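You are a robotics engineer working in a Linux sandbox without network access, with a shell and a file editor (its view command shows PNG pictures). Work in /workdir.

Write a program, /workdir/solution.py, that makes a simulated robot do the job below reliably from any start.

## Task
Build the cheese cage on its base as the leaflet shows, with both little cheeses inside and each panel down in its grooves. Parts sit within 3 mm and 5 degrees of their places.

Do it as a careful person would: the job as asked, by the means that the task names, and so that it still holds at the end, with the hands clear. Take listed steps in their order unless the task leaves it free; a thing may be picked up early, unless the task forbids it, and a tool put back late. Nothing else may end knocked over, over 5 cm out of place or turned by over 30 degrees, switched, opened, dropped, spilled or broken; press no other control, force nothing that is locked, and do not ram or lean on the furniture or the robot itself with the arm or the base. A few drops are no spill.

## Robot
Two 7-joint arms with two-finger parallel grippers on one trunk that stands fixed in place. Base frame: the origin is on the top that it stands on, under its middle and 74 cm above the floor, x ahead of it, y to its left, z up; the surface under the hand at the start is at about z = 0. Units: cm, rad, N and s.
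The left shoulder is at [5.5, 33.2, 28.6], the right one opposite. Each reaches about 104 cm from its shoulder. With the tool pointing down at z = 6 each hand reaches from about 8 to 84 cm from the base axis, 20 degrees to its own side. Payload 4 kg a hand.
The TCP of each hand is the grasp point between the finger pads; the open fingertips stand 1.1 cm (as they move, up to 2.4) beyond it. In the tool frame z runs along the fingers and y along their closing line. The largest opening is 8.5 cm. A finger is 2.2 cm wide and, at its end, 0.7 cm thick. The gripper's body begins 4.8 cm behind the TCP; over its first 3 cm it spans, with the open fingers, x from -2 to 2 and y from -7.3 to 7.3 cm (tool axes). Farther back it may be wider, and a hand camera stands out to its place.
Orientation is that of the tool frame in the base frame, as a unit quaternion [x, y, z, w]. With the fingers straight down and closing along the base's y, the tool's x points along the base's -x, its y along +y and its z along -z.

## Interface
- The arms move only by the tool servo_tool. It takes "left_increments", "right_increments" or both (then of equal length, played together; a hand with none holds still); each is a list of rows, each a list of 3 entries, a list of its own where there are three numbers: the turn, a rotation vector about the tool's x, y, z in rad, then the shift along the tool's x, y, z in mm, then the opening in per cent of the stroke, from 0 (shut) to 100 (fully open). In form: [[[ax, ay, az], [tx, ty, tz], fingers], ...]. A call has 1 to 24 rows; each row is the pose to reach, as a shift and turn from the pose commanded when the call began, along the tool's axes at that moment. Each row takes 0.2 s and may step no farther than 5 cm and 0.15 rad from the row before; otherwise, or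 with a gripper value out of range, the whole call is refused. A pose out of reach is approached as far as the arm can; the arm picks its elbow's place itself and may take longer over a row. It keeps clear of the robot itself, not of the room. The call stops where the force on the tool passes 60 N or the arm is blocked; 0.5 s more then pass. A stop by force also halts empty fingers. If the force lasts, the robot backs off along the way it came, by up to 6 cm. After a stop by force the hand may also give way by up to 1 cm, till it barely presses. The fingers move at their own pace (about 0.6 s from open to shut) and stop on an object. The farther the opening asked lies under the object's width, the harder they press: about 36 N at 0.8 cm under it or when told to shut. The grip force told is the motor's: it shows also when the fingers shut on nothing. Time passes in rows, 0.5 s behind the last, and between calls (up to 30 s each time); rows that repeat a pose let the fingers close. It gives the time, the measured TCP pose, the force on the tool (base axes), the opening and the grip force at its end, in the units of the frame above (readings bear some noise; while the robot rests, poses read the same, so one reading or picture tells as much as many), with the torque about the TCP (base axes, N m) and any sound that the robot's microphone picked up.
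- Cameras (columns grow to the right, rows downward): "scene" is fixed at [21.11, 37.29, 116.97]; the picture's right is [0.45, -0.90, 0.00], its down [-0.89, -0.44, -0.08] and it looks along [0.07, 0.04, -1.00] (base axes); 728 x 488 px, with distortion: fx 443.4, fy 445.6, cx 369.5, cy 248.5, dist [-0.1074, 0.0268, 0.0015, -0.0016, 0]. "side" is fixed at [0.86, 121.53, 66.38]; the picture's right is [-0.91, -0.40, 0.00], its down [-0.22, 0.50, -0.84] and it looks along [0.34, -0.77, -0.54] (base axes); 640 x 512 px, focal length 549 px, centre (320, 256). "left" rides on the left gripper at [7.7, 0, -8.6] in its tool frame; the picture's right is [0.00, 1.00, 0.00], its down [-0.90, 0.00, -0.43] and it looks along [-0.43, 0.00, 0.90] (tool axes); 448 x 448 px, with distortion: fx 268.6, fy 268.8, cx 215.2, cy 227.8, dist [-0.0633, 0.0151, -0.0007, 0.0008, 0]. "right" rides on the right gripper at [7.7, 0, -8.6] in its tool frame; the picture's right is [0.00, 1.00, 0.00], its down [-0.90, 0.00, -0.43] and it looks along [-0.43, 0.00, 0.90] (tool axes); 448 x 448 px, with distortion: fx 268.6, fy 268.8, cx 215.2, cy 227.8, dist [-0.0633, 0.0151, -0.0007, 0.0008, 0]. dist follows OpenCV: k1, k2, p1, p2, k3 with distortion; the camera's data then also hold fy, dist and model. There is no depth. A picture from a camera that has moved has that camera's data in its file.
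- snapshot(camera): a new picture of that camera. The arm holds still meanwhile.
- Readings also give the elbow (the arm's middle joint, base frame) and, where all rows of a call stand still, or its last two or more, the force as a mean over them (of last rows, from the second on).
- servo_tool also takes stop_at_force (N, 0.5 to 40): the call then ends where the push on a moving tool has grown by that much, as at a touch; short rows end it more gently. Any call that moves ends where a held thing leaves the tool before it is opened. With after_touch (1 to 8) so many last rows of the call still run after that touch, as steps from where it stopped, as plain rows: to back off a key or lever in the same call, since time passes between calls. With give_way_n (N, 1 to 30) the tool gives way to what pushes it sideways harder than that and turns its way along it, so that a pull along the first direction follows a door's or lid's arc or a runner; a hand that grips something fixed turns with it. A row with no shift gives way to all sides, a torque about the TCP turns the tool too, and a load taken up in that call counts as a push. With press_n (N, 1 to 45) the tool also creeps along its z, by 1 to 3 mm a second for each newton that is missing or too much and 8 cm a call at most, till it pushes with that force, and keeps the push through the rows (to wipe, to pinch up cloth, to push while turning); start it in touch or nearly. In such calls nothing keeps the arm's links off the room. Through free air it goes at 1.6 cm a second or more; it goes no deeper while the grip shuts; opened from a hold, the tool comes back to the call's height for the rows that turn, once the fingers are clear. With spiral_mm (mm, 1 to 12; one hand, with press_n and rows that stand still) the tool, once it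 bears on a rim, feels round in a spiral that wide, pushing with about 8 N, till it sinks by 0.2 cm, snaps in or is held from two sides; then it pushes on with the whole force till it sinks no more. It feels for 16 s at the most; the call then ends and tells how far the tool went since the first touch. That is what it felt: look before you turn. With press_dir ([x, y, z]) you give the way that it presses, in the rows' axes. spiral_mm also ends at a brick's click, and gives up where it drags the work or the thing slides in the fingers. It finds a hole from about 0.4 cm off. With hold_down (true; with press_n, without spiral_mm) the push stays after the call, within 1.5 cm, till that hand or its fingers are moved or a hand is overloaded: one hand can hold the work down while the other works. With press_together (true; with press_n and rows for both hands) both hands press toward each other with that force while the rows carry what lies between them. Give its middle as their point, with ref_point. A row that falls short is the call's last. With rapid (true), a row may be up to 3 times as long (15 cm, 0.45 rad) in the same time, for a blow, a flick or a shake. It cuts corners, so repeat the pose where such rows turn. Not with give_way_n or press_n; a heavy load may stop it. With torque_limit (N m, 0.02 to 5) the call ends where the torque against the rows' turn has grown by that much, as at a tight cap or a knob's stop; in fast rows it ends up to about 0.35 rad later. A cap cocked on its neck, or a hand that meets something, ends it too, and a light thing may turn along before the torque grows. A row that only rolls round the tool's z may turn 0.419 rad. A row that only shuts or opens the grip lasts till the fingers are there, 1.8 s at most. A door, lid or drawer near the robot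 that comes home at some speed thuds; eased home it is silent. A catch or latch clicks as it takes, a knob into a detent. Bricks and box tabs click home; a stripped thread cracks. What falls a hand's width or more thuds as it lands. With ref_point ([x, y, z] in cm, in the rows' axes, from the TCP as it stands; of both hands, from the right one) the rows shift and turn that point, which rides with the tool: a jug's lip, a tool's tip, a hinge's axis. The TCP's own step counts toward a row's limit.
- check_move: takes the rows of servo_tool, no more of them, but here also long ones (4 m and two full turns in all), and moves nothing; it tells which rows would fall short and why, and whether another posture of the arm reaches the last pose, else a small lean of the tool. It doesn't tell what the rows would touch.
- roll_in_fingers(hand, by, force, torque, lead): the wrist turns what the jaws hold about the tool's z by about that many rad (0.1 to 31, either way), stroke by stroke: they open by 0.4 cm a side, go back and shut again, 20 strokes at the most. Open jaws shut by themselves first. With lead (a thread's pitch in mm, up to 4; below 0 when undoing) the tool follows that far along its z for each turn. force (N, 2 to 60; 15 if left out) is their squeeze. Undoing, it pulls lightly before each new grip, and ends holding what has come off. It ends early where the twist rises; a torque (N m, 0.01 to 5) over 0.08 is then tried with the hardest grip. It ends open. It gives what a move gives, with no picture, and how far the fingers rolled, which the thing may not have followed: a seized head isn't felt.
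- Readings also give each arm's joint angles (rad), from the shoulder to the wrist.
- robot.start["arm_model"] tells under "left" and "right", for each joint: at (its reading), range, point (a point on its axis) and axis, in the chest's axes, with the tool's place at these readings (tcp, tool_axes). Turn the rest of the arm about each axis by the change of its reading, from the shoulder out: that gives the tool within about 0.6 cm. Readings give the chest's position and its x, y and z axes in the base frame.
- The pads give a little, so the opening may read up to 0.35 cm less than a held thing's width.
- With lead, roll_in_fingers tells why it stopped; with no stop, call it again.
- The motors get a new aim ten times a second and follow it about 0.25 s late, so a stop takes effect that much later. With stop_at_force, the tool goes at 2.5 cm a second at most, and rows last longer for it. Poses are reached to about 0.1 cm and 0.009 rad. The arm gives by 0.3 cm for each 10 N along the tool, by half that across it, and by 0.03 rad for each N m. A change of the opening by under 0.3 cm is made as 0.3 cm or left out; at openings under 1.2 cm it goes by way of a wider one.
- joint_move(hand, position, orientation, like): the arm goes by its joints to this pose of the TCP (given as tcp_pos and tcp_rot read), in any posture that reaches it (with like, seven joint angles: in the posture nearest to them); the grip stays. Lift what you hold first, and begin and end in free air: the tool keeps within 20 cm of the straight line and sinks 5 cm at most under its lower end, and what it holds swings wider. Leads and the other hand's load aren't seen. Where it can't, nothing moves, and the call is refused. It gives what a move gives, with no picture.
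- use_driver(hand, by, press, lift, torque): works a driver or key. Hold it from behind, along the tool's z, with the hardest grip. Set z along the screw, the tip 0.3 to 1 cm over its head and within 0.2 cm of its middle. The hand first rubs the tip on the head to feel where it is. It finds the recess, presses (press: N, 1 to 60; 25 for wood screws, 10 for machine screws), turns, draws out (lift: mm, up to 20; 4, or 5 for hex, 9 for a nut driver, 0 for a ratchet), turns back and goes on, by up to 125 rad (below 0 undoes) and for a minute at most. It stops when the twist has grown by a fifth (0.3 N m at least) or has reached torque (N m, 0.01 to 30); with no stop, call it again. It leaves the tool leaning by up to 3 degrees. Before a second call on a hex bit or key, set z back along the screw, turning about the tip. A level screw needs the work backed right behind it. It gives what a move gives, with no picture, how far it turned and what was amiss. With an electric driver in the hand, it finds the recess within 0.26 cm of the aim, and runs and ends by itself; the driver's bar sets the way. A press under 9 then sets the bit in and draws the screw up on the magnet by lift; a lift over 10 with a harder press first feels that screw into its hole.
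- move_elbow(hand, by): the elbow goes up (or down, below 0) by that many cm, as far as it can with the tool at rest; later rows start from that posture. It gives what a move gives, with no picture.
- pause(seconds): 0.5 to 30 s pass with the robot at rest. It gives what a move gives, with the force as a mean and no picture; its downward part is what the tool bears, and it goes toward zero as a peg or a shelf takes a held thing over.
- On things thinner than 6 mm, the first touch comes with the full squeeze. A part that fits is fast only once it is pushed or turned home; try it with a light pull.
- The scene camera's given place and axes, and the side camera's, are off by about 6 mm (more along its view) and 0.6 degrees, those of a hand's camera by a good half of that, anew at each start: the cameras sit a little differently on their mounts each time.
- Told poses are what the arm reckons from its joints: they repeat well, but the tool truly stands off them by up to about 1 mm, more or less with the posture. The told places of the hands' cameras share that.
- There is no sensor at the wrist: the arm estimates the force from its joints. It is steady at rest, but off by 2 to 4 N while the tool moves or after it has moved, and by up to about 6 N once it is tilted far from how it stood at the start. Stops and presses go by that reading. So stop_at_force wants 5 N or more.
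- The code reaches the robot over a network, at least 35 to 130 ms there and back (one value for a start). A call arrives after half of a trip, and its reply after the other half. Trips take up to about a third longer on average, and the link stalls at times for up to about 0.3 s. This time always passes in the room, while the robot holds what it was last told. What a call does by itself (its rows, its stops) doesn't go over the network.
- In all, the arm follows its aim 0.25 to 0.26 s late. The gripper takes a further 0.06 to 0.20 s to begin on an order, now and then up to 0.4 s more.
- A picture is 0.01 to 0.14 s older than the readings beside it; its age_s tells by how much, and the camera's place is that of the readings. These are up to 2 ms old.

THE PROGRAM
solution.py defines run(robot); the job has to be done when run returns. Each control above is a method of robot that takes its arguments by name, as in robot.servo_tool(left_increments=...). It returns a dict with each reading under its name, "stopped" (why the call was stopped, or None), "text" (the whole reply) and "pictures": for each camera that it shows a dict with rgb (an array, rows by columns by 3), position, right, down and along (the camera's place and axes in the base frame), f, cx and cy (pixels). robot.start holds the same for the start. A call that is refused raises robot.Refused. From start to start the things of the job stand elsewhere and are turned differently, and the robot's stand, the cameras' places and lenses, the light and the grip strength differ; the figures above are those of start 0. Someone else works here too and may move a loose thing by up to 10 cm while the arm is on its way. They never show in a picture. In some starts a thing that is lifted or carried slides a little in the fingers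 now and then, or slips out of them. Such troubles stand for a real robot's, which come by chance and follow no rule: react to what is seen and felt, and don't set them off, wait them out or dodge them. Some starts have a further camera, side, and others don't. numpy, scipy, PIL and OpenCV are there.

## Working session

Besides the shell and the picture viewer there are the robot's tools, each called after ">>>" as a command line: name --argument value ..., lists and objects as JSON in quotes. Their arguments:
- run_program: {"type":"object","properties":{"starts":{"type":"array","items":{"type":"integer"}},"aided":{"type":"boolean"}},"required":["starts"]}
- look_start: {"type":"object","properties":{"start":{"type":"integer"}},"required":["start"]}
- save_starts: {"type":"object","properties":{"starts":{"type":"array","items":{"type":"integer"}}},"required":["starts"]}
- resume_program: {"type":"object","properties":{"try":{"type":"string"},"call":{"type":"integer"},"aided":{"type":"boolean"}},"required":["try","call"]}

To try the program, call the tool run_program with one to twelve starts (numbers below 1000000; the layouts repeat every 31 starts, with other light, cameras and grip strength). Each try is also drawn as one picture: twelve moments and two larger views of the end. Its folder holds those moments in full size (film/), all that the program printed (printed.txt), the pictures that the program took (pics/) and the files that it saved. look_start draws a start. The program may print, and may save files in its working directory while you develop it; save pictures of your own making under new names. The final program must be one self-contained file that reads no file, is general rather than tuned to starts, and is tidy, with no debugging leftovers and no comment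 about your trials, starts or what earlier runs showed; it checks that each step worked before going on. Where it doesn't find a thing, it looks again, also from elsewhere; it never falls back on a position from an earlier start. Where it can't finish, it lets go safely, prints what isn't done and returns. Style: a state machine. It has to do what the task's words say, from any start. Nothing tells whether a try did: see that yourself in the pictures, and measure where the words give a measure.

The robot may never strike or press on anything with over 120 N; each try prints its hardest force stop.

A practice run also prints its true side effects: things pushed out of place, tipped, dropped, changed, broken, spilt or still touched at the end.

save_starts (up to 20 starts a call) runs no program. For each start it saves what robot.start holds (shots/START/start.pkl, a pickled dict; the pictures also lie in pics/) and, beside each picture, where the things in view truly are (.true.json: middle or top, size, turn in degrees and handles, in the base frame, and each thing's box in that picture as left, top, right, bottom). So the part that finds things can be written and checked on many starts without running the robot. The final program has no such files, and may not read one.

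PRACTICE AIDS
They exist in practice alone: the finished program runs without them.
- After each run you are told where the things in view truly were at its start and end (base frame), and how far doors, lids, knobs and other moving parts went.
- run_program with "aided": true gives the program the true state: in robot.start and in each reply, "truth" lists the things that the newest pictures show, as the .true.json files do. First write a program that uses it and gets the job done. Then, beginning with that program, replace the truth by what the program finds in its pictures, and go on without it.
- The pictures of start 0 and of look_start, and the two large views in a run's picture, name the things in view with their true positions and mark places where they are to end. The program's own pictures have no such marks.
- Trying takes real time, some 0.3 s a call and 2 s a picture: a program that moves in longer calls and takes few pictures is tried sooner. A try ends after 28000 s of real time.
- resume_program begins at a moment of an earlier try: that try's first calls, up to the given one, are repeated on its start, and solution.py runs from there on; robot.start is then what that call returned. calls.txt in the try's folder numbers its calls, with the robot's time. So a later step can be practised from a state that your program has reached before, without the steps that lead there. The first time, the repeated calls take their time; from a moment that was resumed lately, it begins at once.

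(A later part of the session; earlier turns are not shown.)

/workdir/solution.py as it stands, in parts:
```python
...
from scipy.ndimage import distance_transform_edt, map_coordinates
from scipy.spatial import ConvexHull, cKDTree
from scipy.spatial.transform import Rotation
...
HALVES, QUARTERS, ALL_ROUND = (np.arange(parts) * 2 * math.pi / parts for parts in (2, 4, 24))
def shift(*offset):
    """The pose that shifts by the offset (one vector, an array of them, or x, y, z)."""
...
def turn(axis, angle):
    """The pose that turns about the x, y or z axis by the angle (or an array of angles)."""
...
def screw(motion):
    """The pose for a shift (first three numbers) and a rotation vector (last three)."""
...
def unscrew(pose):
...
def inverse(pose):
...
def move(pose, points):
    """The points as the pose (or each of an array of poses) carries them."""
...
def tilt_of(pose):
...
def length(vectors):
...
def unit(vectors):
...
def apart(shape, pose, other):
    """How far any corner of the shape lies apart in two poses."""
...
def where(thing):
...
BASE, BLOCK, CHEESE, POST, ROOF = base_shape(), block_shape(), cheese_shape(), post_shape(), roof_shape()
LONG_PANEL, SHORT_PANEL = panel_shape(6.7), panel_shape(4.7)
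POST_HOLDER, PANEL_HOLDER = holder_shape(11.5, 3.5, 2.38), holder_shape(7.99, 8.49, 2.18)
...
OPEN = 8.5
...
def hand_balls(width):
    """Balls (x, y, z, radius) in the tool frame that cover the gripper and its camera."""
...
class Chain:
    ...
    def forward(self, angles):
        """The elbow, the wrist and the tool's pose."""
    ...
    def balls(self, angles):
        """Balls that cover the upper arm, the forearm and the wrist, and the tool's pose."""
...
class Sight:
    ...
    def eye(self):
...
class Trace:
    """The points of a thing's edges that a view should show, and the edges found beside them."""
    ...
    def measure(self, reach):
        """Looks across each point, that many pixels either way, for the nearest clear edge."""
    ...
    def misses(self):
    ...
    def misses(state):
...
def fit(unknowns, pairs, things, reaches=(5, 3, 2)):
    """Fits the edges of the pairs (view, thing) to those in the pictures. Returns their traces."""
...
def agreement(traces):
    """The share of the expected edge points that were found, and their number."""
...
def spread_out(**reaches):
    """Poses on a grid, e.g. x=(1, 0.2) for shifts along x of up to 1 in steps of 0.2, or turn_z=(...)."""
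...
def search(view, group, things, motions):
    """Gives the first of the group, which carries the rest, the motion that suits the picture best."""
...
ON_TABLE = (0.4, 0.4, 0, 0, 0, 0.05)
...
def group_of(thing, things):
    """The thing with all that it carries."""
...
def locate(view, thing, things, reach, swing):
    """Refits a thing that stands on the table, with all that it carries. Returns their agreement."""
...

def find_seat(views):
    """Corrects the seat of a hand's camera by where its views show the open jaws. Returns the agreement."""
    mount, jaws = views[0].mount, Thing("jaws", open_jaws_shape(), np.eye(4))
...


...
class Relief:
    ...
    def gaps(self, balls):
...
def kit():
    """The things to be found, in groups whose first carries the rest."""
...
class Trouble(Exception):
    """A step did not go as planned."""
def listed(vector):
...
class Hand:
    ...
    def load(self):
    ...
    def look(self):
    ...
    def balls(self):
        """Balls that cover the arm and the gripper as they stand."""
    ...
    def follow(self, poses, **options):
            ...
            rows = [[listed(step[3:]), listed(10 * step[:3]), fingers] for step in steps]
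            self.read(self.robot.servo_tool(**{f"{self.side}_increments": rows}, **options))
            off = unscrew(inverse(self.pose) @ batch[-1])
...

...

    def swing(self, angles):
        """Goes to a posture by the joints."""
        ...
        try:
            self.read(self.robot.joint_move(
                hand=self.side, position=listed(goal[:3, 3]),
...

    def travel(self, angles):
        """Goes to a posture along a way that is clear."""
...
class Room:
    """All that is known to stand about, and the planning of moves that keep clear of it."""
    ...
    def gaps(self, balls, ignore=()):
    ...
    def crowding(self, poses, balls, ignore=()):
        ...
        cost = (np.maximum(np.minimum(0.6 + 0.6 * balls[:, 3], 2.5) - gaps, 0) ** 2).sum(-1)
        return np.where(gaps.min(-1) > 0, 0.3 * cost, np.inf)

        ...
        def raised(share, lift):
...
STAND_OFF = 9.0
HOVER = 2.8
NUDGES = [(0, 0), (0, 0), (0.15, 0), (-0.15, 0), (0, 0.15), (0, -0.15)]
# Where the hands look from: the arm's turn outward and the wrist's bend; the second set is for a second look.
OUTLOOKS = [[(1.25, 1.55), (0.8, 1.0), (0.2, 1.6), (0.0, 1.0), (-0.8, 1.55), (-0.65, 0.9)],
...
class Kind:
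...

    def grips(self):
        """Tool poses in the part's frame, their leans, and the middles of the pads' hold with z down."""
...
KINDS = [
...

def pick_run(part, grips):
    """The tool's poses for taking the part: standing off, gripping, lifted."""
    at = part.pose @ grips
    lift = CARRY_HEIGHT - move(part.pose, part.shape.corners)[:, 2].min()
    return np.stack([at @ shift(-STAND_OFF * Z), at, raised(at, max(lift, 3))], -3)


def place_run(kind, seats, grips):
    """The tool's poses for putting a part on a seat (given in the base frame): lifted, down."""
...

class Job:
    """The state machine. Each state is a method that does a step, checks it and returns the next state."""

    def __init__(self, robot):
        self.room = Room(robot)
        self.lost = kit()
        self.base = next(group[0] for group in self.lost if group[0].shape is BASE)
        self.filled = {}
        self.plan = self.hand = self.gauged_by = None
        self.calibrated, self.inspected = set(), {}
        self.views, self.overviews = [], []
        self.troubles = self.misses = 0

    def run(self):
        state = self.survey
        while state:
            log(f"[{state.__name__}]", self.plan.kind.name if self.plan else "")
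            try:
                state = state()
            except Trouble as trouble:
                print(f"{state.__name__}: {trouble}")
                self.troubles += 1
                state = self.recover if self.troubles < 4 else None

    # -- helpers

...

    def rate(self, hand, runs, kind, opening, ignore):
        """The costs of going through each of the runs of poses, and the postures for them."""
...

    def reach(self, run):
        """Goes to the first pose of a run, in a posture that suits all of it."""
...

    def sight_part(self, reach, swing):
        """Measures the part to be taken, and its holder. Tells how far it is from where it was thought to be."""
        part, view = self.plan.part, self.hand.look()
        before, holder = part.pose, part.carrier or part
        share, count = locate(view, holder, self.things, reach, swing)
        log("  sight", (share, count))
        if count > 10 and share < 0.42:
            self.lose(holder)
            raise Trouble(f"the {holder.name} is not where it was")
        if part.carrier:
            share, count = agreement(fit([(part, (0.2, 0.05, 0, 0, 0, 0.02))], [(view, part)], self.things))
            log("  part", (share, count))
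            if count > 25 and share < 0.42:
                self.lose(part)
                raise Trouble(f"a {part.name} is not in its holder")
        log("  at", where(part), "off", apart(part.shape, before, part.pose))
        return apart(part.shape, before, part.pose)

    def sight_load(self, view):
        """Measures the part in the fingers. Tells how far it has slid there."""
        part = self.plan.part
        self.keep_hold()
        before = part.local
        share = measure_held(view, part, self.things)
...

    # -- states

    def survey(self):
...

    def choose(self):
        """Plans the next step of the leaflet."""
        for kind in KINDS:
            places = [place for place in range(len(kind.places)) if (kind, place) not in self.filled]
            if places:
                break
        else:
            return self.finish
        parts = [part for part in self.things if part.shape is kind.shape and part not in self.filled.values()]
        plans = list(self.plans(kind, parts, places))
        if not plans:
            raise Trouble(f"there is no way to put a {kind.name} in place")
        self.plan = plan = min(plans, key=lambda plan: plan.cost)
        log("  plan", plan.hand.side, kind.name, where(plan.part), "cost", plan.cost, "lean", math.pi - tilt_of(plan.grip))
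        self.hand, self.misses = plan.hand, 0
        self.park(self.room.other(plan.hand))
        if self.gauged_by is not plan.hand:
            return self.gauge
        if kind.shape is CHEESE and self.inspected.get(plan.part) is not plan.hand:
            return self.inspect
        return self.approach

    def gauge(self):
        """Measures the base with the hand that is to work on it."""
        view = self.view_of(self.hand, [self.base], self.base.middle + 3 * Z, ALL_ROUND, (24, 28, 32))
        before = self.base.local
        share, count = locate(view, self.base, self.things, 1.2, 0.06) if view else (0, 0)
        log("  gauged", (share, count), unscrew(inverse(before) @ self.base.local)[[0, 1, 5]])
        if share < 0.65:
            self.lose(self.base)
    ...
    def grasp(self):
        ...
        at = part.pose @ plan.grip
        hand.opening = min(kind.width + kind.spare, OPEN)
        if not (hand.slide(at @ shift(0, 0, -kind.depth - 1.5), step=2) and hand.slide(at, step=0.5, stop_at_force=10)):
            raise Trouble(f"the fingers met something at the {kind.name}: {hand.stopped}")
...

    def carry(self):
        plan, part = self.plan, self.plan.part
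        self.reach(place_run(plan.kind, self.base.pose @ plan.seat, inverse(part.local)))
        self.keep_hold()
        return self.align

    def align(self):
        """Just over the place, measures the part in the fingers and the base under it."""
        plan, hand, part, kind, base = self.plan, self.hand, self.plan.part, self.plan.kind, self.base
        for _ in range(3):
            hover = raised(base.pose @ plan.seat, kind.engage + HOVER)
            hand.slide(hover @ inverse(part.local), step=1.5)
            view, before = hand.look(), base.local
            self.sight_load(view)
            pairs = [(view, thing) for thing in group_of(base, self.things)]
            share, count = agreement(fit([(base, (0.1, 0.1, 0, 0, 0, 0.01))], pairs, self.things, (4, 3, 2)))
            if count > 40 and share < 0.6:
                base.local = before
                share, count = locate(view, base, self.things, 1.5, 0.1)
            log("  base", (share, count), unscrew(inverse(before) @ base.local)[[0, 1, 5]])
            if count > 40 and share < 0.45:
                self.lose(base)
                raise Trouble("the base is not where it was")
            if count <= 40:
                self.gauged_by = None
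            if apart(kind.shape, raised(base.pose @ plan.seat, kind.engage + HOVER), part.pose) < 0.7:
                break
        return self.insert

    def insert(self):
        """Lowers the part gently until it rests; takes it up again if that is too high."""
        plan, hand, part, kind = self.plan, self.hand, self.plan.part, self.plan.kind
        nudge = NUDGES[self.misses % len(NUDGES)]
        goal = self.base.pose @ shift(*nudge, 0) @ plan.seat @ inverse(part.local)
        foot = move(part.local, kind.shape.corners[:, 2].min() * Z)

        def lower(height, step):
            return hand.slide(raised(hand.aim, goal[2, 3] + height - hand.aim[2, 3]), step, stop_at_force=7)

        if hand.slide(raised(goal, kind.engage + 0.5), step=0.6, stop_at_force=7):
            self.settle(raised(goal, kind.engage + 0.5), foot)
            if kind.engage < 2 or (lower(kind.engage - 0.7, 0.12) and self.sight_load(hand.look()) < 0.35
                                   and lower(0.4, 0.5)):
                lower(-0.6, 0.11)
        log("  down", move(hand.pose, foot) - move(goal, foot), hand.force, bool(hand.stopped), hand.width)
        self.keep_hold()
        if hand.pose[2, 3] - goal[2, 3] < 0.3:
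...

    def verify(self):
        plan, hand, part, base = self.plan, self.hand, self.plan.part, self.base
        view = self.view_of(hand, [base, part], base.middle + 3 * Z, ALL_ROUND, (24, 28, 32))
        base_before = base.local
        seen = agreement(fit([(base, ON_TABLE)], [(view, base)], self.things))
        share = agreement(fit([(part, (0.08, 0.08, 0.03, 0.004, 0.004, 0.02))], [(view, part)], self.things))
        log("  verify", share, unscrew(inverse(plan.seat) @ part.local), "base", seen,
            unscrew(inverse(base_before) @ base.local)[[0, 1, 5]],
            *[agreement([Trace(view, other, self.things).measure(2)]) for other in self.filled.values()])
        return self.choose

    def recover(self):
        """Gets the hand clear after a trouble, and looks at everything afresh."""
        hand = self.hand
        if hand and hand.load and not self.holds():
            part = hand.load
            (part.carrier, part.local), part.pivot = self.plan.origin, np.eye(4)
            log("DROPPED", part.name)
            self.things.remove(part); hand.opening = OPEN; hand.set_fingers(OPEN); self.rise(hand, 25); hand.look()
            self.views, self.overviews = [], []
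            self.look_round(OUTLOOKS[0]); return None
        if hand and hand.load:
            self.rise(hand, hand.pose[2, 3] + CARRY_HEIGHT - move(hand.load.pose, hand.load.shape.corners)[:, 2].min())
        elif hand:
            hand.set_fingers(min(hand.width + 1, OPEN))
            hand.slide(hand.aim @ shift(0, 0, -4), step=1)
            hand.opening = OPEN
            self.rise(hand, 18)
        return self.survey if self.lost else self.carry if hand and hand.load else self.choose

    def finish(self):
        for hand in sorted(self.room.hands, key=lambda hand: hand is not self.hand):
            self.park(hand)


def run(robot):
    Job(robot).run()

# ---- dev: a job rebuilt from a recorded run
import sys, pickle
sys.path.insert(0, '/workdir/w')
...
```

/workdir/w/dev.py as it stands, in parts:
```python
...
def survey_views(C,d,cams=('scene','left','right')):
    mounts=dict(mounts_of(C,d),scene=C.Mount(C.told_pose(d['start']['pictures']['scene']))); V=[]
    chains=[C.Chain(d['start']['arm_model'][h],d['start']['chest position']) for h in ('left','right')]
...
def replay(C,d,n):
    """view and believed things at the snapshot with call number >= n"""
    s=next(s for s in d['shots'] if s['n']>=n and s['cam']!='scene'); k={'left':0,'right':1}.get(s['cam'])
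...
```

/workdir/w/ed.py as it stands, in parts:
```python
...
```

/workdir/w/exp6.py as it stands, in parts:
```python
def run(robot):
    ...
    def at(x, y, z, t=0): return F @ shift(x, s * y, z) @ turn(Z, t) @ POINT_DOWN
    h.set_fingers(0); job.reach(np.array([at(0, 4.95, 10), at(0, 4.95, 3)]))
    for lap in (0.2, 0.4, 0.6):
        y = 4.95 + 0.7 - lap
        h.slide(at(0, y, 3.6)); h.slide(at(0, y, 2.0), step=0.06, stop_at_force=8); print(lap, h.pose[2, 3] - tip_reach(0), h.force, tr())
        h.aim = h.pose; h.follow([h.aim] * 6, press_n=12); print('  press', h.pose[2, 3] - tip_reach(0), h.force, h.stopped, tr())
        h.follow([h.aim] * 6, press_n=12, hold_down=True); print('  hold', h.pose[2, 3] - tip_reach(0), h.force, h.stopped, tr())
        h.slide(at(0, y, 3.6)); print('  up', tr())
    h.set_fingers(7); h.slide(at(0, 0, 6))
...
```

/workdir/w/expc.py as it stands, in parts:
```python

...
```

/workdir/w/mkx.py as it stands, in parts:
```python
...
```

>>> resume_program --try "runs/017_start144" --call 233 --aided true

```text
start 144: the program ran to its end; ended at 481 s after 45 calls; force stops 0; side effects: none; picture: runs/022_start144/film.png
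truly, at the start (base frame, cm): cheese cage base middle [44.2, 3.1, 1.6], turned -107.0 degrees; grooved post middle [18.4, -23.5, 6.6], turned 17.0 degrees; grooved post middle [24.1, -21.8, 6.6], turned 17.0 degrees; grooved post middle [29.9, -20.0, 6.6], turned 17.0 degrees; grooved post middle [35.6, -18.3, 6.6], turned 17.0 degrees; draining block middle [14.2, -6.5, 0.9], turned -32.0 degrees; little cheese middle [44.7, -27.2, 1.1], turned 67.0 degrees; little cheese middle [86.1, -1.0, 1.1], turned -136.0 degrees; long gauze panel middle [72.9, -17.0, 5.6], turned 89.0 degrees; long gauze panel middle [68.5, -17.0, 5.6], turned 89.0 degrees; short gauze panel middle [64.1, -16.9, 5.6], turned 89.0 degrees; short gauze panel middle [59.7, -16.9, 5.6], turned 89.0 degrees; cage roof middle [20.8, 10.4, 2.7], turned -5.0 degrees; leaflet middle [52.0, 31.7, 13.3], turned 1.0 degrees; panel holder middle [66.3, -17.0, 1.1], turned 89.0 degrees; post holder middle [27.0, -20.9, 1.2], turned 17.0 degrees
truly, at the end (base frame, cm): cheese cage base middle [44.2, 3.1, 1.6], turned -107.0 degrees; grooved post middle [41.2, 11.8, 6.8], turned -108.0 degrees; grooved post middle [47.2, -5.7, 6.8], turned 73.0 degrees; grooved post middle [51.7, 8.5, 6.8], turned 163.0 degrees; grooved post middle [36.7, -2.4, 6.8], turned -17.0 degrees; draining block middle [44.1, 3.0, 3.5], turned 73.0 degrees; little cheese middle [43.4, 0.4, 4.9], turned 50.0 degrees; little cheese middle [45.0, 5.7, 4.9], turned 118.0 degrees; long gauze panel middle [72.9, -17.0, 5.6], turned 89.0 degrees; long gauze panel middle [47.3, -31.6, 0.3], turned 11.0 degrees; short gauze panel middle [64.1, -16.9, 5.6], turned 89.0 degrees; short gauze panel middle [59.7, -16.9, 5.6], turned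 89.0 degrees; cage roof middle [20.8, 10.4, 2.7], turned -5.0 degrees; panel holder middle [66.3, -17.0, 1.1], turned 89.0 degrees; post holder middle [27.0, -20.9, 1.2], turned 17.0 degrees; small beech board middle [84.0, -11.0, 0.4], turned 0.0 degrees
([49.0, -29.2, 0.3], 11.0, 90)
0.2 -0.0034028589551078348 [-1.5  0.5  9.3] ([49.0, -29.3, 0.3], 11.0, 90)
  press -0.0034028589551078348 [-2.1  0.1 11.7] None ([49.0, -29.3, 0.3], 11.0, 90)
  hold -0.0034028589551078348 [-2.   0.3 11.3] None ([49.0, -29.3, 0.3], 11.0, 90)
  up ([49.0, -29.3, 0.3], 11.0, 90)
0.4 -0.0034028589551078348 [-1.3 -0.4 -0.4] ([49.1, -29.5, 0.3], 11.0, 90)
  press -0.013402858955108066 [-3.7 -2.5 12. ] None ([49.1, -29.5, 0.3], 11.0, 90)
  hold -0.013402858955108066 [-3.5 -2.3 12.2] None ([49.1, -29.5, 0.3], 11.0, 90)
  up ([49.1, -29.5, 0.3], 11.0, 90)
0.6 0.016597141044892183 [-0.3  1.1  0.5] ([49.1, -29.6, 0.3], 11.0, 90)
  press 0.006597141044891952 [-3.8  0.5 13.6] None ([49.1, -29.6, 0.3], 11.0, 90)
  hold 0.006597141044891952 [-3.3  0.2 11.4] None ([49.1, -29.6, 0.3], 11.0, 90)
  up ([49.1, -29.7, 0.3], 11.0, 90)
-0.04660081995874177
corner 0.0 ([47.3, -31.6, 0.3], 11.0, 90)
```

```bash
cd /workdir/w; python3 - <<'E'
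s=open('exp6.py').read()
i=s.index("    h.set_fingers(0); job.reach(np.array([at(0, 4.95, 10)")
s=s[:i]+'''    h.set_fingers(0); job.reach(np.array([at(0, 4.95, 10), at(0, 4.95, 3)]))
    for t, half, lap in ((0, .7, .5), (0, .7, .7), (0, .7, .9), (0, .7, 1.1), (1.57, 1.1, .25), (1.57, 1.1, .45), (1.57, 1.1, .65), (1.57, 1.1, .9)):
        c = tr(); F = standing(c[0][0], c[0][1], math.radians(c[1])); y = 4.95 + half - lap
        h.slide(at(0, y, 3.6, t)); job.settle(at(0, y, 3.6, t), np.zeros(3)); h.slide(at(0, y, 2.0, t), step=0.06, stop_at_force=8)
        h.aim = h.pose; h.follow([h.aim] * 5, press_n=12); print(t, lap, '%.2f' % (h.pose[2, 3] - tip_reach(0)), h.force, h.stopped, c[0], tr())
        h.slide(at(0, y, 3.6, t))
'''
open('exp6.py','w').write(s)
E
python3 mkx.py exp6.py 'N=232'
```

```text
(no output)
```

>>> resume_program --try "runs/017_start144" --call 233 --aided true

```text
start 144: the program ran to its end; ended at 504 s after 79 calls; force stops 0; side effects: cc panel1 is still touched; picture: runs/023_start144/film.png
truly, at the start (base frame, cm): cheese cage base middle [44.2, 3.1, 1.6], turned -107.0 degrees; grooved post middle [18.4, -23.5, 6.6], turned 17.0 degrees; grooved post middle [24.1, -21.8, 6.6], turned 17.0 degrees; grooved post middle [29.9, -20.0, 6.6], turned 17.0 degrees; grooved post middle [35.6, -18.3, 6.6], turned 17.0 degrees; draining block middle [14.2, -6.5, 0.9], turned -32.0 degrees; little cheese middle [44.7, -27.2, 1.1], turned 67.0 degrees; little cheese middle [86.1, -1.0, 1.1], turned -136.0 degrees; long gauze panel middle [72.9, -17.0, 5.6], turned 89.0 degrees; long gauze panel middle [68.5, -17.0, 5.6], turned 89.0 degrees; short gauze panel middle [64.1, -16.9, 5.6], turned 89.0 degrees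; short gauze panel middle [59.7, -16.9, 5.6], turned 89.0 degrees; cage roof middle [20.8, 10.4, 2.7], turned -5.0 degrees; leaflet middle [52.0, 31.7, 13.3], turned 1.0 degrees; panel holder middle [66.3, -17.0, 1.1], turned 89.0 degrees; post holder middle [27.0, -20.9, 1.2], turned 17.0 degrees
truly, at the end (base frame, cm): cheese cage base middle [44.2, 3.1, 1.6], turned -107.0 degrees; grooved post middle [41.2, 11.8, 6.8], turned -108.0 degrees; grooved post middle [47.2, -5.7, 6.8], turned 73.0 degrees; grooved post middle [51.7, 8.5, 6.8], turned 163.0 degrees; grooved post middle [36.7, -2.4, 6.8], turned -17.0 degrees; draining block middle [44.1, 3.0, 3.5], turned 73.0 degrees; little cheese middle [43.4, 0.4, 4.9], turned 50.0 degrees; little cheese middle [45.0, 5.7, 4.9], turned 118.0 degrees; long gauze panel middle [72.9, -17.0, 5.6], turned 89.0 degrees; long gauze panel middle [50.3, -30.6, 0.3], turned 18.0 degrees; short gauze panel middle [64.1, -16.9, 5.6], turned 89.0 degrees; short gauze panel middle [59.7, -16.9, 5.6], turned 89.0 degrees; cage roof middle [20.8, 10.4, 2.7], turned -5.0 degrees; panel holder middle [66.3, -17.0, 1.1], turned 89.0 degrees; post holder middle [27.0, -20.9, 1.2], turned 17.0 degrees; small beech board middle [84.0, -11.0, 0.4], turned 0.0 degrees
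([49.6, -29.3, 0.3], 12.0, 90)
0 0.5 0.41 [-3.1  3.  12. ] None [49.6, -29.3, 0.3] ([49.6, -29.1, 1.6], 12.0, 73)
0 0.7 0.35 [-3.5  1.  12.9] None [49.6, -29.4, 0.3] ([49.6, -29.5, 1.6], 12.0, 73)
0 0.9 0.49 [-3.6  0.8 11.7] None [49.7, -29.8, 0.3] ([49.9, -29.8, 1.6], 15.0, 73)
0 1.1 0.58 [-1.9  0.2 11.5] None [50.0, -30.1, 0.3] ([50.3, -30.4, 0.3], 18.0, 90)
1.57 0.25 0.49 [-2.8  1.9 10.9] None [50.3, -30.5, 0.3] ([50.2, -30.2, 1.6], 18.0, 73)
1.57 0.45 0.58 [-2.4  0.8 11.7] None [50.3, -30.5, 0.3] ([50.3, -30.5, 0.3], 18.0, 90)
1.57 0.65 0.60 [-2.3 -0.2 10.8] None [50.3, -30.5, 0.3] ([50.3, -30.5, 0.3], 18.0, 90)
1.57 0.9 0.57 [-2.9  0.  11.6] None [50.3, -30.5, 0.3] ([50.3, -30.5, 0.3], 18.0, 90)
```

```bash
cd /workdir/w; cp -r src src_v1; cat > e1.py <<'E'
from ed import *
sub('10','from scipy.spatial import Conv','from scipy.optimize import linear_sum_assignment\nfrom scipy.spatial import Conv')
cut('60','    def swing(self, angles):','    def travel(self','''    def swing(self, angles, halvings=3):
        """Goes to a posture by the joints; in shorter legs if the robot refuses."""
        goal = self.chain.forward(angles)[2]
        try:
            self.read(self.robot.joint_move(
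                hand=self.side, position=listed(goal[:3, 3]),
                orientation=listed(Rotation.from_matrix(goal[:3, :3]).as_quat()), like=listed(angles)))
        except self.robot.Refused as refusal:
            if not halvings:
                raise Trouble(f"the {self.side} arm can't get there: {refusal}") from None
            self.swing((self.angles + angles) / 2, halvings - 1)
            self.swing(angles, halvings - 1)
        self.aim = self.pose if self.stopped else goal
        if self.stopped:
            raise Trouble(f"the {self.side} arm {self.stopped}")

''')
sub('60','''        return np.where(gaps.min(-1) > 0, 0.3 * cost, np.inf)''','''        return np.where((gaps > 0.25 * balls[:, 3] - 0.12).all(-1), 0.3 * cost, np.inf)''')
cut('50','def find_seat(views):','    """Corrects the seat','''def follow_up(view, thing, things, reach, swing):
    """Like locate, but where the thing suits the picture poorly, it is also sought farther off."""
    near, pose = locate(view, thing, things, reach, swing), thing.local
    if near[0] < 0.8 and thing.shape is not CHEESE:
        search(view, group_of(thing, things), things, spread_out(x=(11, 0.4), y=(11, 0.4)))
        far = locate(view, thing, things, 0.8, 0.15)
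        log("  far", near, far)
        if far[0] > max(near[0] + 0.15, 0.6) and far[1] > 0.3 * near[1]:
            return far
    thing.local = pose
    return near


def fit_best(views, thing, things, poses, spreads, reaches=(5, 3, 2)):
    """Fits the thing from each of the poses, and keeps the one whose edges suit the views best."""
    options = []
    for thing.local in poses:
        share, count = agreement(fit([(thing, spreads)], [(view, thing) for view in views], things, reaches))
        options.append(((share - 0.55) * count, (share, count), thing.local))
    log("  best", *[option[1] for option in options[:8]])
    _, result, thing.local = max(options, key=lambda option: option[0])
    return result


def find_seat(views):
''')
cut('70','def pick_run(part, grips):','def place_run','''def pick_run(part, grips):
    """The tool's poses for taking the part: standing off, gripping, lifted."""
    at = part.pose @ grips
    lift = CARRY_HEIGHT - move(part.pose, part.shape.corners)[:, 2].min()
    return np.stack([at @ shift(-STAND_OFF * Z), at, raised(at, max(lift, 3))], -3)


''')
cut('70','class Job:','    # -- helpers','''class Job:
    """The state machine. Each state is a method that does a step, checks it and returns the next state."""

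    def __init__(self, robot):
        self.room = Room(robot)
        self.lost = kit()
        self.base = next(group[0] for group in self.lost if group[0].shape is BASE)
        self.filled = {}
        self.plan = self.hand = self.gauged_by = self.watcher = None
        self.calibrated, self.inspected = set(), {}
        self.views, self.overviews, self.setbacks = [], [], []
        self.troubles = self.misses = 0

    def run(self):
        state = self.survey
        while state:
            log(f"[{state.__name__}]", self.plan.kind.name if self.plan else "")
            try:
                state = state()
            except Trouble as trouble:
                print(f"{state.__name__}: {trouble}")
                self.troubles += 1
                state = self.recover if self.troubles <= PATIENCE + 3 else self.report

''')
sub('70','HOVER = 2.8\n','HOVER = 2.8\nPATIENCE = 6\n')
cut('70','    def rate(self, hand','    def reach(self, run):','''    def rate(self, hand, runs, kind, opening, ignore, touching=np.inf):
        """The costs of going through each run of poses, the second of which is at the work, and the postures."""
        _, first, index = np.unique(runs.round(3).reshape(len(runs), -1) + 0.0, axis=0,
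                                    return_index=True, return_inverse=True)
        runs = runs[first]
        costs = [self.room.crowding(runs[:, 0], hand_balls(OPEN) + (0, 0, 0, 0.8), ignore)]
        for end, share, width in itertools.product({0, runs.shape[1] - 1} - {1}, (0, 0.2, 0.45, 0.7), (kind.width, opening)):
            poses = runs[:, 1] + share * (runs[:, end] - runs[:, 1])
            costs.append(self.room.crowding(poses, hand_balls(width) + (0, 0, 0, 0.7 * share), ignore))
        cost = np.minimum(np.max(costs, axis=0), touching)
        angles, clear = np.zeros(runs.shape[:2] + (7,)), np.isfinite(cost)
        if clear.any():
            angles[clear], strain = self.room.postures(hand, runs[clear], aside=True)
            cost[clear] += strain
        return cost[index.ravel()], angles[index.ravel()]

    def free_places(self, kind):
        return [place for place in range(len(kind.places)) if (kind, place) not in self.filled]

    def plans(self, kind, parts):
        """The best way for each hand to put each of the parts in each of the free places."""
        grips, lean, pivots = kind.grips()
        for hand in self.room.hands:
            puts = {}
            for place in self.free_places(kind):
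                runs = place_run(kind, self.base.pose @ kind.seats(place)[:, None], grips[None]).reshape(-1, 2, 4, 4)
                put, angles = self.rate(hand, runs, kind, kind.width + 1, parts)
                puts[place] = put.reshape(-1, len(grips)), angles[:, 0].reshape(-1, len(grips), 7)
            for part in parts:
                take, angles = self.rate(hand, pick_run(part, grips), kind, kind.width + kind.spare, [part])
                take += 2 * lean ** 2 + 0.06 * np.abs(angles[:, 0] - hand.angles).max(-1)
                take += 0.7 * (hand is not self.hand) - 0.5 * (self.inspected.get(part) is hand)
                for failed in self.setbacks:
                    if failed.hand is hand and failed.part is part:
                        take += 3 * (np.einsum("kij,ij->k", grips[:, :3, :3], failed.grip[:3, :3]) > 2.85)
                for place, (put, put_angles) in puts.items():
                    cost = take + put + 0.1 * np.abs(put_angles - angles[:, 2]).max(-1)
                    s, g = np.unravel_index(cost.argmin(), cost.shape)
                    if np.isfinite(cost[s, g]):
                        yield Plan(cost[s, g], hand, kind, part, grips[g], pivots[g], place, kind.seats(place)[s])

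''')
sub('70','''    def grips(self):''','''    def seats(self, place):
        return self.places[place] @ turn(Z, np.array(self.turns))

    def grips(self):''')
cut('70','    def sight_part(self','    def sight_load','''    def sight_part(self, reach, swing):
        """Measures the part to be taken, and its holder. Tells how far it is from where it was thought to be."""
        part, view = self.plan.part, self.hand.look()
        before, holder = part.pose, part.carrier or part
        share, count = follow_up(view, holder, self.things, reach, swing)
        log("  sight", (share, count))
        if count > 10 and share < 0.45:
            self.lose(holder)
            raise Trouble(f"the {holder.name} is not where it was")
        if part.carrier:
            if part.shape is POST:
                poses, play = part.local @ turn(Z, QUARTERS), (0.1, 0.1, 0, 0, 0, 0.02)
            else:
                poses, play = part.local @ turn(X, np.array([0, 0.06, -0.06])), (0.2, 0.05, 0, 0.02, 0, 0.02)
            share, count = fit_best([view], part, self.things, poses, play)
            log("  part", (share, count))
            if count > 25 and share < 0.42:
                self.lose(part)
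                raise Trouble(f"a {part.name} is not in its holder")
        log("  at", where(part), "off", apart(part.shape, before, part.pose))
        return apart(part.shape, before, part.pose)

''')
sub('70','''    # -- states
''','''    def watch(self):
        """Measures from the other hand how the part hangs over the base. Tells how far that is from the belief."""
        if self.watcher is None:
            return 0
        part, base, view = self.plan.part, self.base, self.watcher.look()
        self.keep_hold()
        before, seated = part.local, base.local
        pairs = [(view, thing) for thing in group_of(base, self.things)]
        seen = agreement(fit([(base, (0.2, 0.2, 0.2, 0.003, 0.003, 0.003))], pairs, self.things))
        log("  watch base", seen, unscrew(inverse(seated) @ base.local)[:3])
        view.carried, base.local = seated @ inverse(base.local) @ view.carried, seated
        search(view, [part], self.things, spread_out(x=(0.9, 0.3), z=(2.1, 0.3), turn_y=(0.6, 0.025)))
        share, count = agreement(fit([(part, (0.3, 0.03, 0.3, 0.002, 0.1, 0.002))], [(view, part)], self.things))
        moved = unscrew(inverse(before @ part.pivot) @ part.local @ part.pivot) * (share > 0.55 and count > 15)
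        part.local = before @ part.pivot @ screw(moved * (1, 0, 1, 0, 1, 0)) @ inverse(part.pivot)
        log("  watch", (share, count), moved[[0, 1, 2, 4]], apart(part.shape, before, part.local))
        return apart(part.shape, before, part.local)

    def dismiss_watcher(self):
        watcher, self.watcher = self.watcher, None
        if watcher:
            self.park(watcher)

    def goal(self, height):
        """The tool's pose that holds the part that high over its seat; a little aside after misses."""
        nudge = NUDGES[self.misses % len(NUDGES)]
        return raised(self.base.pose @ shift(*nudge, 0) @ self.plan.seat, height) @ inverse(self.plan.part.local)

    def lower(self, height, step):
        """Goes straight down to that height over the seat. Tells whether nothing was in the way."""
        drop = self.hand.aim[2, 3] - self.goal(height)[2, 3]
        return self.hand.slide(raised(self.hand.aim, -drop), step, stop_at_force=7)

    def let_go(self):
        """Opens the fingers and takes them up and away from the part."""
        hand, kind = self.hand, self.plan.kind
        hand.set_fingers(kind.width + 1)
        hand.slide(raised(hand.aim, kind.depth + 1), step=1)
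        hand.opening = OPEN
        hand.slide(raised(hand.aim, 5))

    # -- states
''')
cut('70','    def choose(self):','    def gauge(self):','''    def choose(self):
        """Plans the next step of the leaflet; no part is taken that another place needs more."""
        kind = next((kind for kind in KINDS if self.free_places(kind)), None)
        if kind is None:
            return self.finish
        parts = [part for part in self.things if part.shape is kind.shape and part not in self.filled.values()]
        plans = sorted(self.plans(kind, parts), key=lambda plan: plan.cost)
        if not plans:
            raise Trouble(f"there is no way to put a {kind.name} in place")
        costs = np.full((len(parts), len(kind.places)), 100.0)
        for plan in plans[::-1]:
            costs[parts.index(plan.part), plan.place] = plan.cost
        least = costs[linear_sum_assignment(costs)].sum()

        def regret(plan):
            rest = np.delete(np.delete(costs, parts.index(plan.part), 0), plan.place, 1)
            return plan.cost + rest[linear_sum_assignment(rest)].sum() - least

        self.plan = plan = min(plans, key=lambda plan: plan.cost + regret(plan))
        log("  plan", plan.hand.side, kind.name, where(plan.part), "cost", plan.cost, "lean", math.pi - tilt_of(plan.grip))
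        self.hand, self.misses = plan.hand, 0
        self.park(self.room.other(plan.hand))
        if self.gauged_by is not plan.hand:
            return self.gauge
        if kind.shape is CHEESE and self.inspected.get(plan.part) is not plan.hand:
            return self.inspect
        return self.approach

''')
sub('70','''locate(view, self.base, self.things, 1.2, 0.06) if view''','''follow_up(view, self.base, self.things, 1.2, 0.06) if view''')
sub('70','''        hand.opening = min(kind.width + kind.spare, OPEN)
        if not (''','''        hand.set_fingers(min(kind.width + kind.spare, OPEN))
        if not (''')
cut('70','    def carry(self):','    def align(self):','''    def carry(self):
        """Takes the part over a free place; over another than planned if that suits better as it is held now."""
        plan, hand, kind = self.plan, self.hand, self.plan.kind
        options = [(place, seat) for place in self.free_places(kind) for seat in kind.seats(place)]
        runs = place_run(kind, self.base.pose @ np.array([seat for _, seat in options]), inverse(plan.part.local))
        costs, _ = self.rate(hand, runs, kind, kind.width + 1, [], touching=8)
        costs -= [4 * np.allclose(seat, plan.seat) for _, seat in options]
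        if not np.isfinite(costs.min()):
            self.troubles += 1
            return self.put_back
        plan.place, plan.seat = options[costs.argmin()]
        self.reach(runs[costs.argmin()])
        self.keep_hold()
        return self.align

''')
cut('70','    def align(self):','    def verify(self):','''    def align(self):
        """Just over the place, measures the part in the fingers and the base under it."""
        plan, hand, part, kind, base = self.plan, self.hand, self.plan.part, self.plan.kind, self.base
        for _ in range(3):
            hand.slide(self.goal(kind.engage + HOVER), step=1.5)
            view, before = hand.look(), base.local
            if self.watcher is None:
                self.sight_load(view)
            pairs = [(view, thing) for thing in group_of(base, self.things)]
            share, count = agreement(fit([(base, (0.1, 0.1, 0, 0, 0, 0.01))], pairs, self.things, (4, 3, 2)))
            if count > 40 and share < 0.65:
                base.local = before
                share, count = follow_up(view, base, self.things, 1.5, 0.1)
            log("  base", (share, count), unscrew(inverse(before) @ base.local)[[0, 1, 5]])
            if count > 40 and share < 0.45:
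                self.lose(base)
                raise Trouble("the base is not where it was")
            if count <= 40:
                self.gauged_by = None
            if apart(BASE, before, base.local) > 2:
                self.dismiss_watcher()
                self.rise(hand, self.goal(CARRY_HEIGHT)[2, 3] - plan.seat[2, 3])
                return self.gauge
            if apart(kind.shape, self.goal(kind.engage + HOVER) @ part.local, part.pose) < 0.7:
                break
        hard_to_see = kind.engage > 2 or (self.misses and kind.shape is POST)
        return self.witness if hard_to_see and self.watcher is None else self.engage

    def witness(self):
        """The other hand goes where it sees from the side how a tall part hangs over its place."""
        part, other = self.plan.part, self.room.other(self.hand)
        poses = facing(other, part.middle - 3 * Z, ALL_ROUND, np.arange(-1.0, 0.7, 0.2), (28, 36, 46, 58))
        sights = (poses @ other.mount.local)[:, :3, 3] - part.middle
        costs = 0.05 * length(sights) + 5 * (1 - np.abs(unit(sights) @ self.hand.pose[:3, 1]))
        posture = self.room.viewpoint(other, [part], poses, costs)
        if posture is not None:
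            self.watcher = other
            other.travel(posture)
        return self.engage

    def engage(self):
        """Sets the part's foot just over its place, and a panel's corners into the grooves."""
        hand, part, kind = self.hand, self.plan.part, self.plan.kind
        self.watch()
        for _ in range(3):
            if not hand.slide(self.goal(kind.engage + 0.5), step=0.6, stop_at_force=7):
                return self.back_off
            self.settle(self.goal(kind.engage + 0.5), move(part.local, kind.shape.corners[:, 2].min() * Z))
            if self.watch() < 0.1:
                break
        if kind.engage > 2:
            if not self.lower(kind.engage - 1, 0.12):
                return self.back_off
            if (self.watch() if self.watcher else self.sight_load(hand.look())) > 0.4:
                return self.back_off
        self.dismiss_watcher()
        return self.insert

    def insert(self):
        """Lowers the part gently until it rests. Fingers that rest on the block may leave a flat part higher."""
        kind = self.plan.kind
        if kind.engage < 2 or self.lower(0.4, 0.5):
            self.lower(-0.6, 0.11)
        log("  down", self.hand.pose[:3, 3] - self.goal(0)[:3, 3], self.hand.force, bool(self.hand.stopped), self.hand.width)
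        self.keep_hold()
        allowed = 0.75 if kind.engage < 1 and self.misses else 0.3
        return self.release if self.hand.pose[2, 3] - self.goal(0)[2, 3] < allowed else self.back_off

    def back_off(self):
        """Takes up again a part that did not go down."""
        hand, kind = self.hand, self.plan.kind
        self.keep_hold()
        log("  missed at", hand.pose[2, 3] - self.goal(0)[2, 3])
        hand.slide(raised(hand.aim, self.goal(kind.engage + HOVER)[2, 3] - hand.aim[2, 3]), step=1)
        self.misses += 1
        if self.misses > len(NUDGES) + 1:
            self.troubles += 1
            return self.put_back
        return self.align if self.gauged_by or self.watcher else self.gauge

    def release(self):
        plan, part = self.plan, self.plan.part
        part.carrier, part.local, part.pivot = self.base, plan.seat, np.eye(4)
        self.filled[plan.kind, plan.place] = part
        self.let_go()
        return self.verify

''')
cut('70','    def verify(self):','def run(robot):','''    def verify(self):
        """Looks whether the part sits in its place, and whether the others still do."""
        plan, part, base = self.plan, self.plan.part, self.base
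        view = self.view_of(self.hand, [base, part], base.middle + 3 * Z, ALL_ROUND, (24, 28, 32))
        if view is None:
            raise Trouble(f"the {plan.kind.name} can't be seen in its place")
        before = base.local
        seen = agreement(fit([(base, ON_TABLE)], [(view, base)], self.things))
        play = (0.1, 0.1, 0.03, 0.004, 0.004, 0.03)
        share, count = fit_best([view], part, self.things, [plan.seat], play)
        found = part.local
        search(view, [part], self.things, shift(0, 0, 1.2) @ spread_out(x=(1.2, 0.2), y=(1.2, 0.2), z=(1.2, 0.4)))
        other = agreement(fit([(part, (0.2, 0.2, 0.2, 0.05, 0.05, 0.1))], [(view, part)], self.things))
        log("  verify", (share, count), unscrew(inverse(plan.seat) @ found), "alt", other, unscrew(inverse(plan.seat) @ part.local), "base", seen,
            unscrew(inverse(before) @ base.local)[[0, 1, 5]])
        part.local = found
        log("  others", *[agreement([Trace(view, other, self.things).measure(2)]) for other in self.filled.values()])
        self.troubles, self.setbacks = 0, []
        return self.choose

    def put_back(self):
        """Sets the part down where it came from, to be taken in another grip or left there."""
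        plan, hand, part = self.plan, self.hand, self.plan.part
        self.dismiss_watcher()
        carrier, local = plan.origin
        down = (carrier.pose @ local if carrier else local) @ inverse(part.local)
        self.rise(hand, hand.pose[2, 3] + CARRY_HEIGHT - move(part.pose, part.shape.corners)[:, 2].min())
        self.reach(np.array([raised(down, hand.pose[2, 3] - down[2, 3]), down]))
        if hand.slide(raised(down, 3), step=1, stop_at_force=7):
            self.settle(raised(down, 3), part.local[:3, 3])
            hand.slide(raised(hand.aim, -3.5), step=0.15, stop_at_force=7)
        part.carrier, part.local, part.pivot = carrier, local, np.eye(4)
        self.setbacks.append(plan)
        self.inspected.pop(part, None)
        self.let_go()
        return self.choose if self.troubles <= PATIENCE else self.finish

    def recover(self):
        """Gets the hand clear after a trouble, and finds again what is lost."""
        hand = self.hand
        if self.plan:
            self.setbacks.append(self.plan)
        if hand and hand.load and not self.holds():
            log("DROPPED", hand.load.name)
            self.lose(hand.load)
        if hand and hand.load:
            self.rise(hand, hand.pose[2, 3] + CARRY_HEIGHT - move(hand.load.pose, hand.load.shape.corners)[:, 2].min())
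        elif hand:
            hand.set_fingers(min(hand.width + 1, OPEN))
            hand.slide(hand.aim @ shift(0, 0, -4), step=1)
            self.rise(hand, 18)
            hand.set_fingers(OPEN)
        self.dismiss_watcher()
        if self.troubles > PATIENCE:
            return self.put_back if hand and hand.load else self.finish
        return self.survey if self.lost else self.carry if hand and hand.load else self.choose

    def finish(self):
        for hand in sorted(self.room.hands, key=lambda hand: hand is not self.hand):
            self.park(hand)
        return self.report

    def report(self):
        missing = [kind.name for kind in KINDS for _ in self.free_places(kind)]
        print(f"Not in place: {', '.join(missing)}." if missing else "The cheese cage is built.")


''')
E
python3 e1.py; cat > exp4.py <<'E'

# ---- dev only: keep all views, compare with the truth in aided runs
import pickle, time, io, os, re, sys, builtins
KEEP, STATES, BIG, OUT = [], {}, [], []
NAMES = {'cheese cage base': BASE, 'grooved post': POST, 'draining block': BLOCK, 'little cheese': CHEESE, 'long gauze panel': LONG_PANEL, 'short gauze panel': SHORT_PANEL, 'cage roof': ROOF, 'post holder': POST_HOLDER, 'panel holder': PANEL_HOLDER}
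CONST = {**{('shape', n): s for n, s in NAMES.items()}, **{('kind', k.name): k for k in KINDS}}
class Pick(pickle.Pickler):
    def persistent_id(self, o):
        if isinstance(o, type) and o.__name__ in globals() and globals()[o.__name__] is o and o.__module__ == Job.__module__: return ('class', o.__name__)
        if isinstance(o, Spy): return ('robot', 0)
        if isinstance(o, (Shape, Kind)):
            for k, v in CONST.items():
                if v is o: return k
        if isinstance(o, np.ndarray) and o.nbytes > 100000:
            if not any(b is o for b in BIG): BIG.append(o)
            return ('big', [b is o for b in BIG].index(True))
def unpick(data, big, spy):
    class U(pickle.Unpickler):
        def persistent_load(self, k): return globals()[k[1]] if k[0] == 'class' else spy if k[0] == 'robot' else big[k[1]] if k[0] == 'big' else CONST[tuple(k)]
    return U(io.BytesIO(data)).load()
class Spy:
    def __init__(self, robot):
        self.r = robot; self.start = robot.start; self.Refused = robot.Refused; self.job = None; self.n = 0; self.said = set(); self.state = ''; self.carries = 0
    def drop(self, k, share):
        h = self.job.hand; q = h.angles + share * (np.array(k['like']) - h.angles); g = h.chain.forward(q)[2]
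        self.r.joint_move(hand=h.side, position=listed(g[:3, 3]), orientation=listed(Rotation.from_matrix(g[:3, :3]).as_quat()), like=listed(q))
        for f in (min(100, 100 * (h.width + .6) / 8.5), 0): r = self.r.servo_tool(**{h.side + '_increments': [[[0, 0, 0], [0, 0, 0], f]] * 4})
        self.n += 2; r['stopped'] = 'the held thing left the tool (injected)'
        return r
    def __getattr__(self, name):
        def call(**k):
            self.n += 1
            if name == 'joint_move' and self.state == 'carry' and self.carries in DROP: r = self.drop(k, DROP.pop(self.carries))
            else:
                try: r = getattr(self.r, name)(**k)
                except self.Refused as e:
                    self.n -= 1; print('  refused', name, str(e)[:60]); raise
            if r.get('stopped') and 'as much as was asked' not in r['stopped']: print('   !! call', self.n, name, r['stopped'][:70])
            for line in r['text'].split('\n'):
                if 'sound' in line.lower() or 'thud' in line.lower(): print('   !! call', self.n, line[:150])
            if name == 'snapshot':
                job = self.job
                KEEP.append(dict(n=self.n, state=self.state, cam=k['camera'], pic=r['pictures'][k['camera']], truth=r.get('truth'), poses=[h.pose for h in job.room.hands], angles=[h.angles for h in job.room.hands],
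                                 width=[h.width for h in job.room.hands], mounts=[(h.mount.local, h.mount.table_hue) for h in job.room.hands], things=[(t.name, [n for n in NAMES if NAMES[n] is t.shape][0], t.pose, t.carrier in job.room.hands) for t in job.things]))
                for t in r.get('truth') or []:
                    mine = [o for o in job.things if o.shape is NAMES.get(t['name'])]
                    if mine:
                        o = min(mine, key=lambda o: length(o.middle - t['centre'])); e = np.array(t['centre']) - o.middle
                        key = (t['name'], tuple(t['centre']))
                        if (length(e) > 1.5 or (o.carrier in job.room.hands and length(e) > 0.4)) and key not in self.said:
                            self.said.add(key); print('   ?? call', self.n, t['name'], t['centre'], t['yaw'], t['tilt'], 'err', e, 'HELD' if o.carrier in job.room.hands else '')
            return r
        return call
_log = log
def log(*a):
    if a[0].startswith('['):
        a = a + ('call %d' % SPY.n,); SPY.state = a[0][1:-1]; SPY.carries += SPY.state == 'lift'
        if not SPY.job.views:
            f = io.BytesIO(); Pick(f).dump(SPY.job); STATES.setdefault(SPY.n, (SPY.state, f.getvalue()))
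    _log(*a)
def run(robot):
    global SPY, DROP
    SPY = spy = Spy(robot); t = time.process_time(); start = int(re.findall(r'start(\d+)', os.getcwd())[-1]) if 'start' in os.getcwd() else -1
    DROP = dict(globals().get('DROPS', {}).get(start, {}))
    if 'RESUME' in globals():
        d = pickle.load(open('/workdir/runs/%s/out.pkl' % RESUME[0], 'rb')); name, data = d['states'][RESUME[1]]
        job = unpick(data, d['big'], spy); spy.n = RESUME[1]; spy.start = d['start']; KEEP.extend(s for s in d['shots'][:15]); del d
        for k, v in vars(Job(spy)).items(): vars(job).setdefault(k, v)
        def survey():
            del job.survey; return getattr(job, name)
        job.survey = survey
        if 'HOOK' in globals(): exec(HOOK)
    else: job = Job(spy)
    spy.job = job
    try: job.run()
    except Exception:
        import traceback; OUT.append('CRASH ' + ' / '.join(l.strip() for l in traceback.format_exc().split('\n')[-5:] if '^' not in l)); OUT.append('  ' + traceback.format_exc())
    finally:
        pickle.dump(dict(start=dict(spy.start), shots=KEEP, states=STATES, big=BIG), open('out.pkl', 'wb'))
        text = '\n'.join(OUT); open('log.txt', 'w').write(text)
        _print('placed', len(job.filled), 'misses', sum(l.startswith('[back_off]') for l in OUT), 'cpu %.0f' % (time.process_time() - t), '|', ' | '.join(l.strip()[:100] for l in OUT if not l.startswith(('[', '  ')) or l.startswith('   ') and not (l.startswith('   ??') and 'HELD' in l))[:500])
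_print = builtins.print
def print(*a): OUT.append(' '.join(str(x) for x in a))
E
cat > mk.py <<'E'
from dev import *
open('/workdir/solution.py','w').write(source()+open('exp4.py').read()+'\n'+'\n'.join(sys.argv[1:])+'\n')
E
cat > t27.py <<'E'
from dev import *
import time
C=module()
for run,n in (('017_start141',71),('017_start141',118),('017_start142',143),('017_start142',197),('017_start143',322),('017_start143',230),('017_start149',107)):
    d=shots(run); job,v=job_at(C,d,n); job.park=lambda h:None; T=job.things
    for k in C.KINDS:
        for i,p in enumerate(k.places):
            for t in T:
                if t.shape is k.shape and C.length(t.pose[:3,3]-(job.base.pose@p)[:3,3])<1: job.filled[k,i]=t
    t=time.process_time(); print(run,n,len(job.filled),end=''); job.choose(); print('   cpu %.1f'%(time.process_time()-t))
E
python3 mk.py; python3 undef.py ../solution.py; python3 t27.py
```

```text
undefined {'RESUME': 1904, 'HOOK': 1910}
unused ['BLOCK_TOP', 'CHEESE_RADIUS', 'CHEESE_TOP', 'POST_HALF', 'persistent_id', 'persistent_load', 'sys']
017_start141 71 1  plan left cheese [81.95  2.3   1.05] -0 t0 cost 1.64 lean 0.60
   cpu 0.8
017_start141 118 2  plan left cheese [96.18 -3.73  1.05] 0 t0 cost 3.02 lean 1.00
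   cpu 0.6
017_start142 143 3  plan left post [34.07 36.47 11.28] 169 t0 cost 0.06 lean 0.15
   cpu 0.3
017_start142 197 6Traceback (most recent call last):
  File "/workdir/w/t27.py", line 10, in <module>
    t=time.process_time(); print(run,n,len(job.filled),end=''); job.choose(); print('   cpu %.1f'%(time.process_time()-t))
                                                                ~~~~~~~~~~^^
  File "/workdir/w/cc.py", line 1577, in choose
    raise Trouble(f"there is no way to put a {kind.name} in place")
cc.Trouble: there is no way to put a post in place
```

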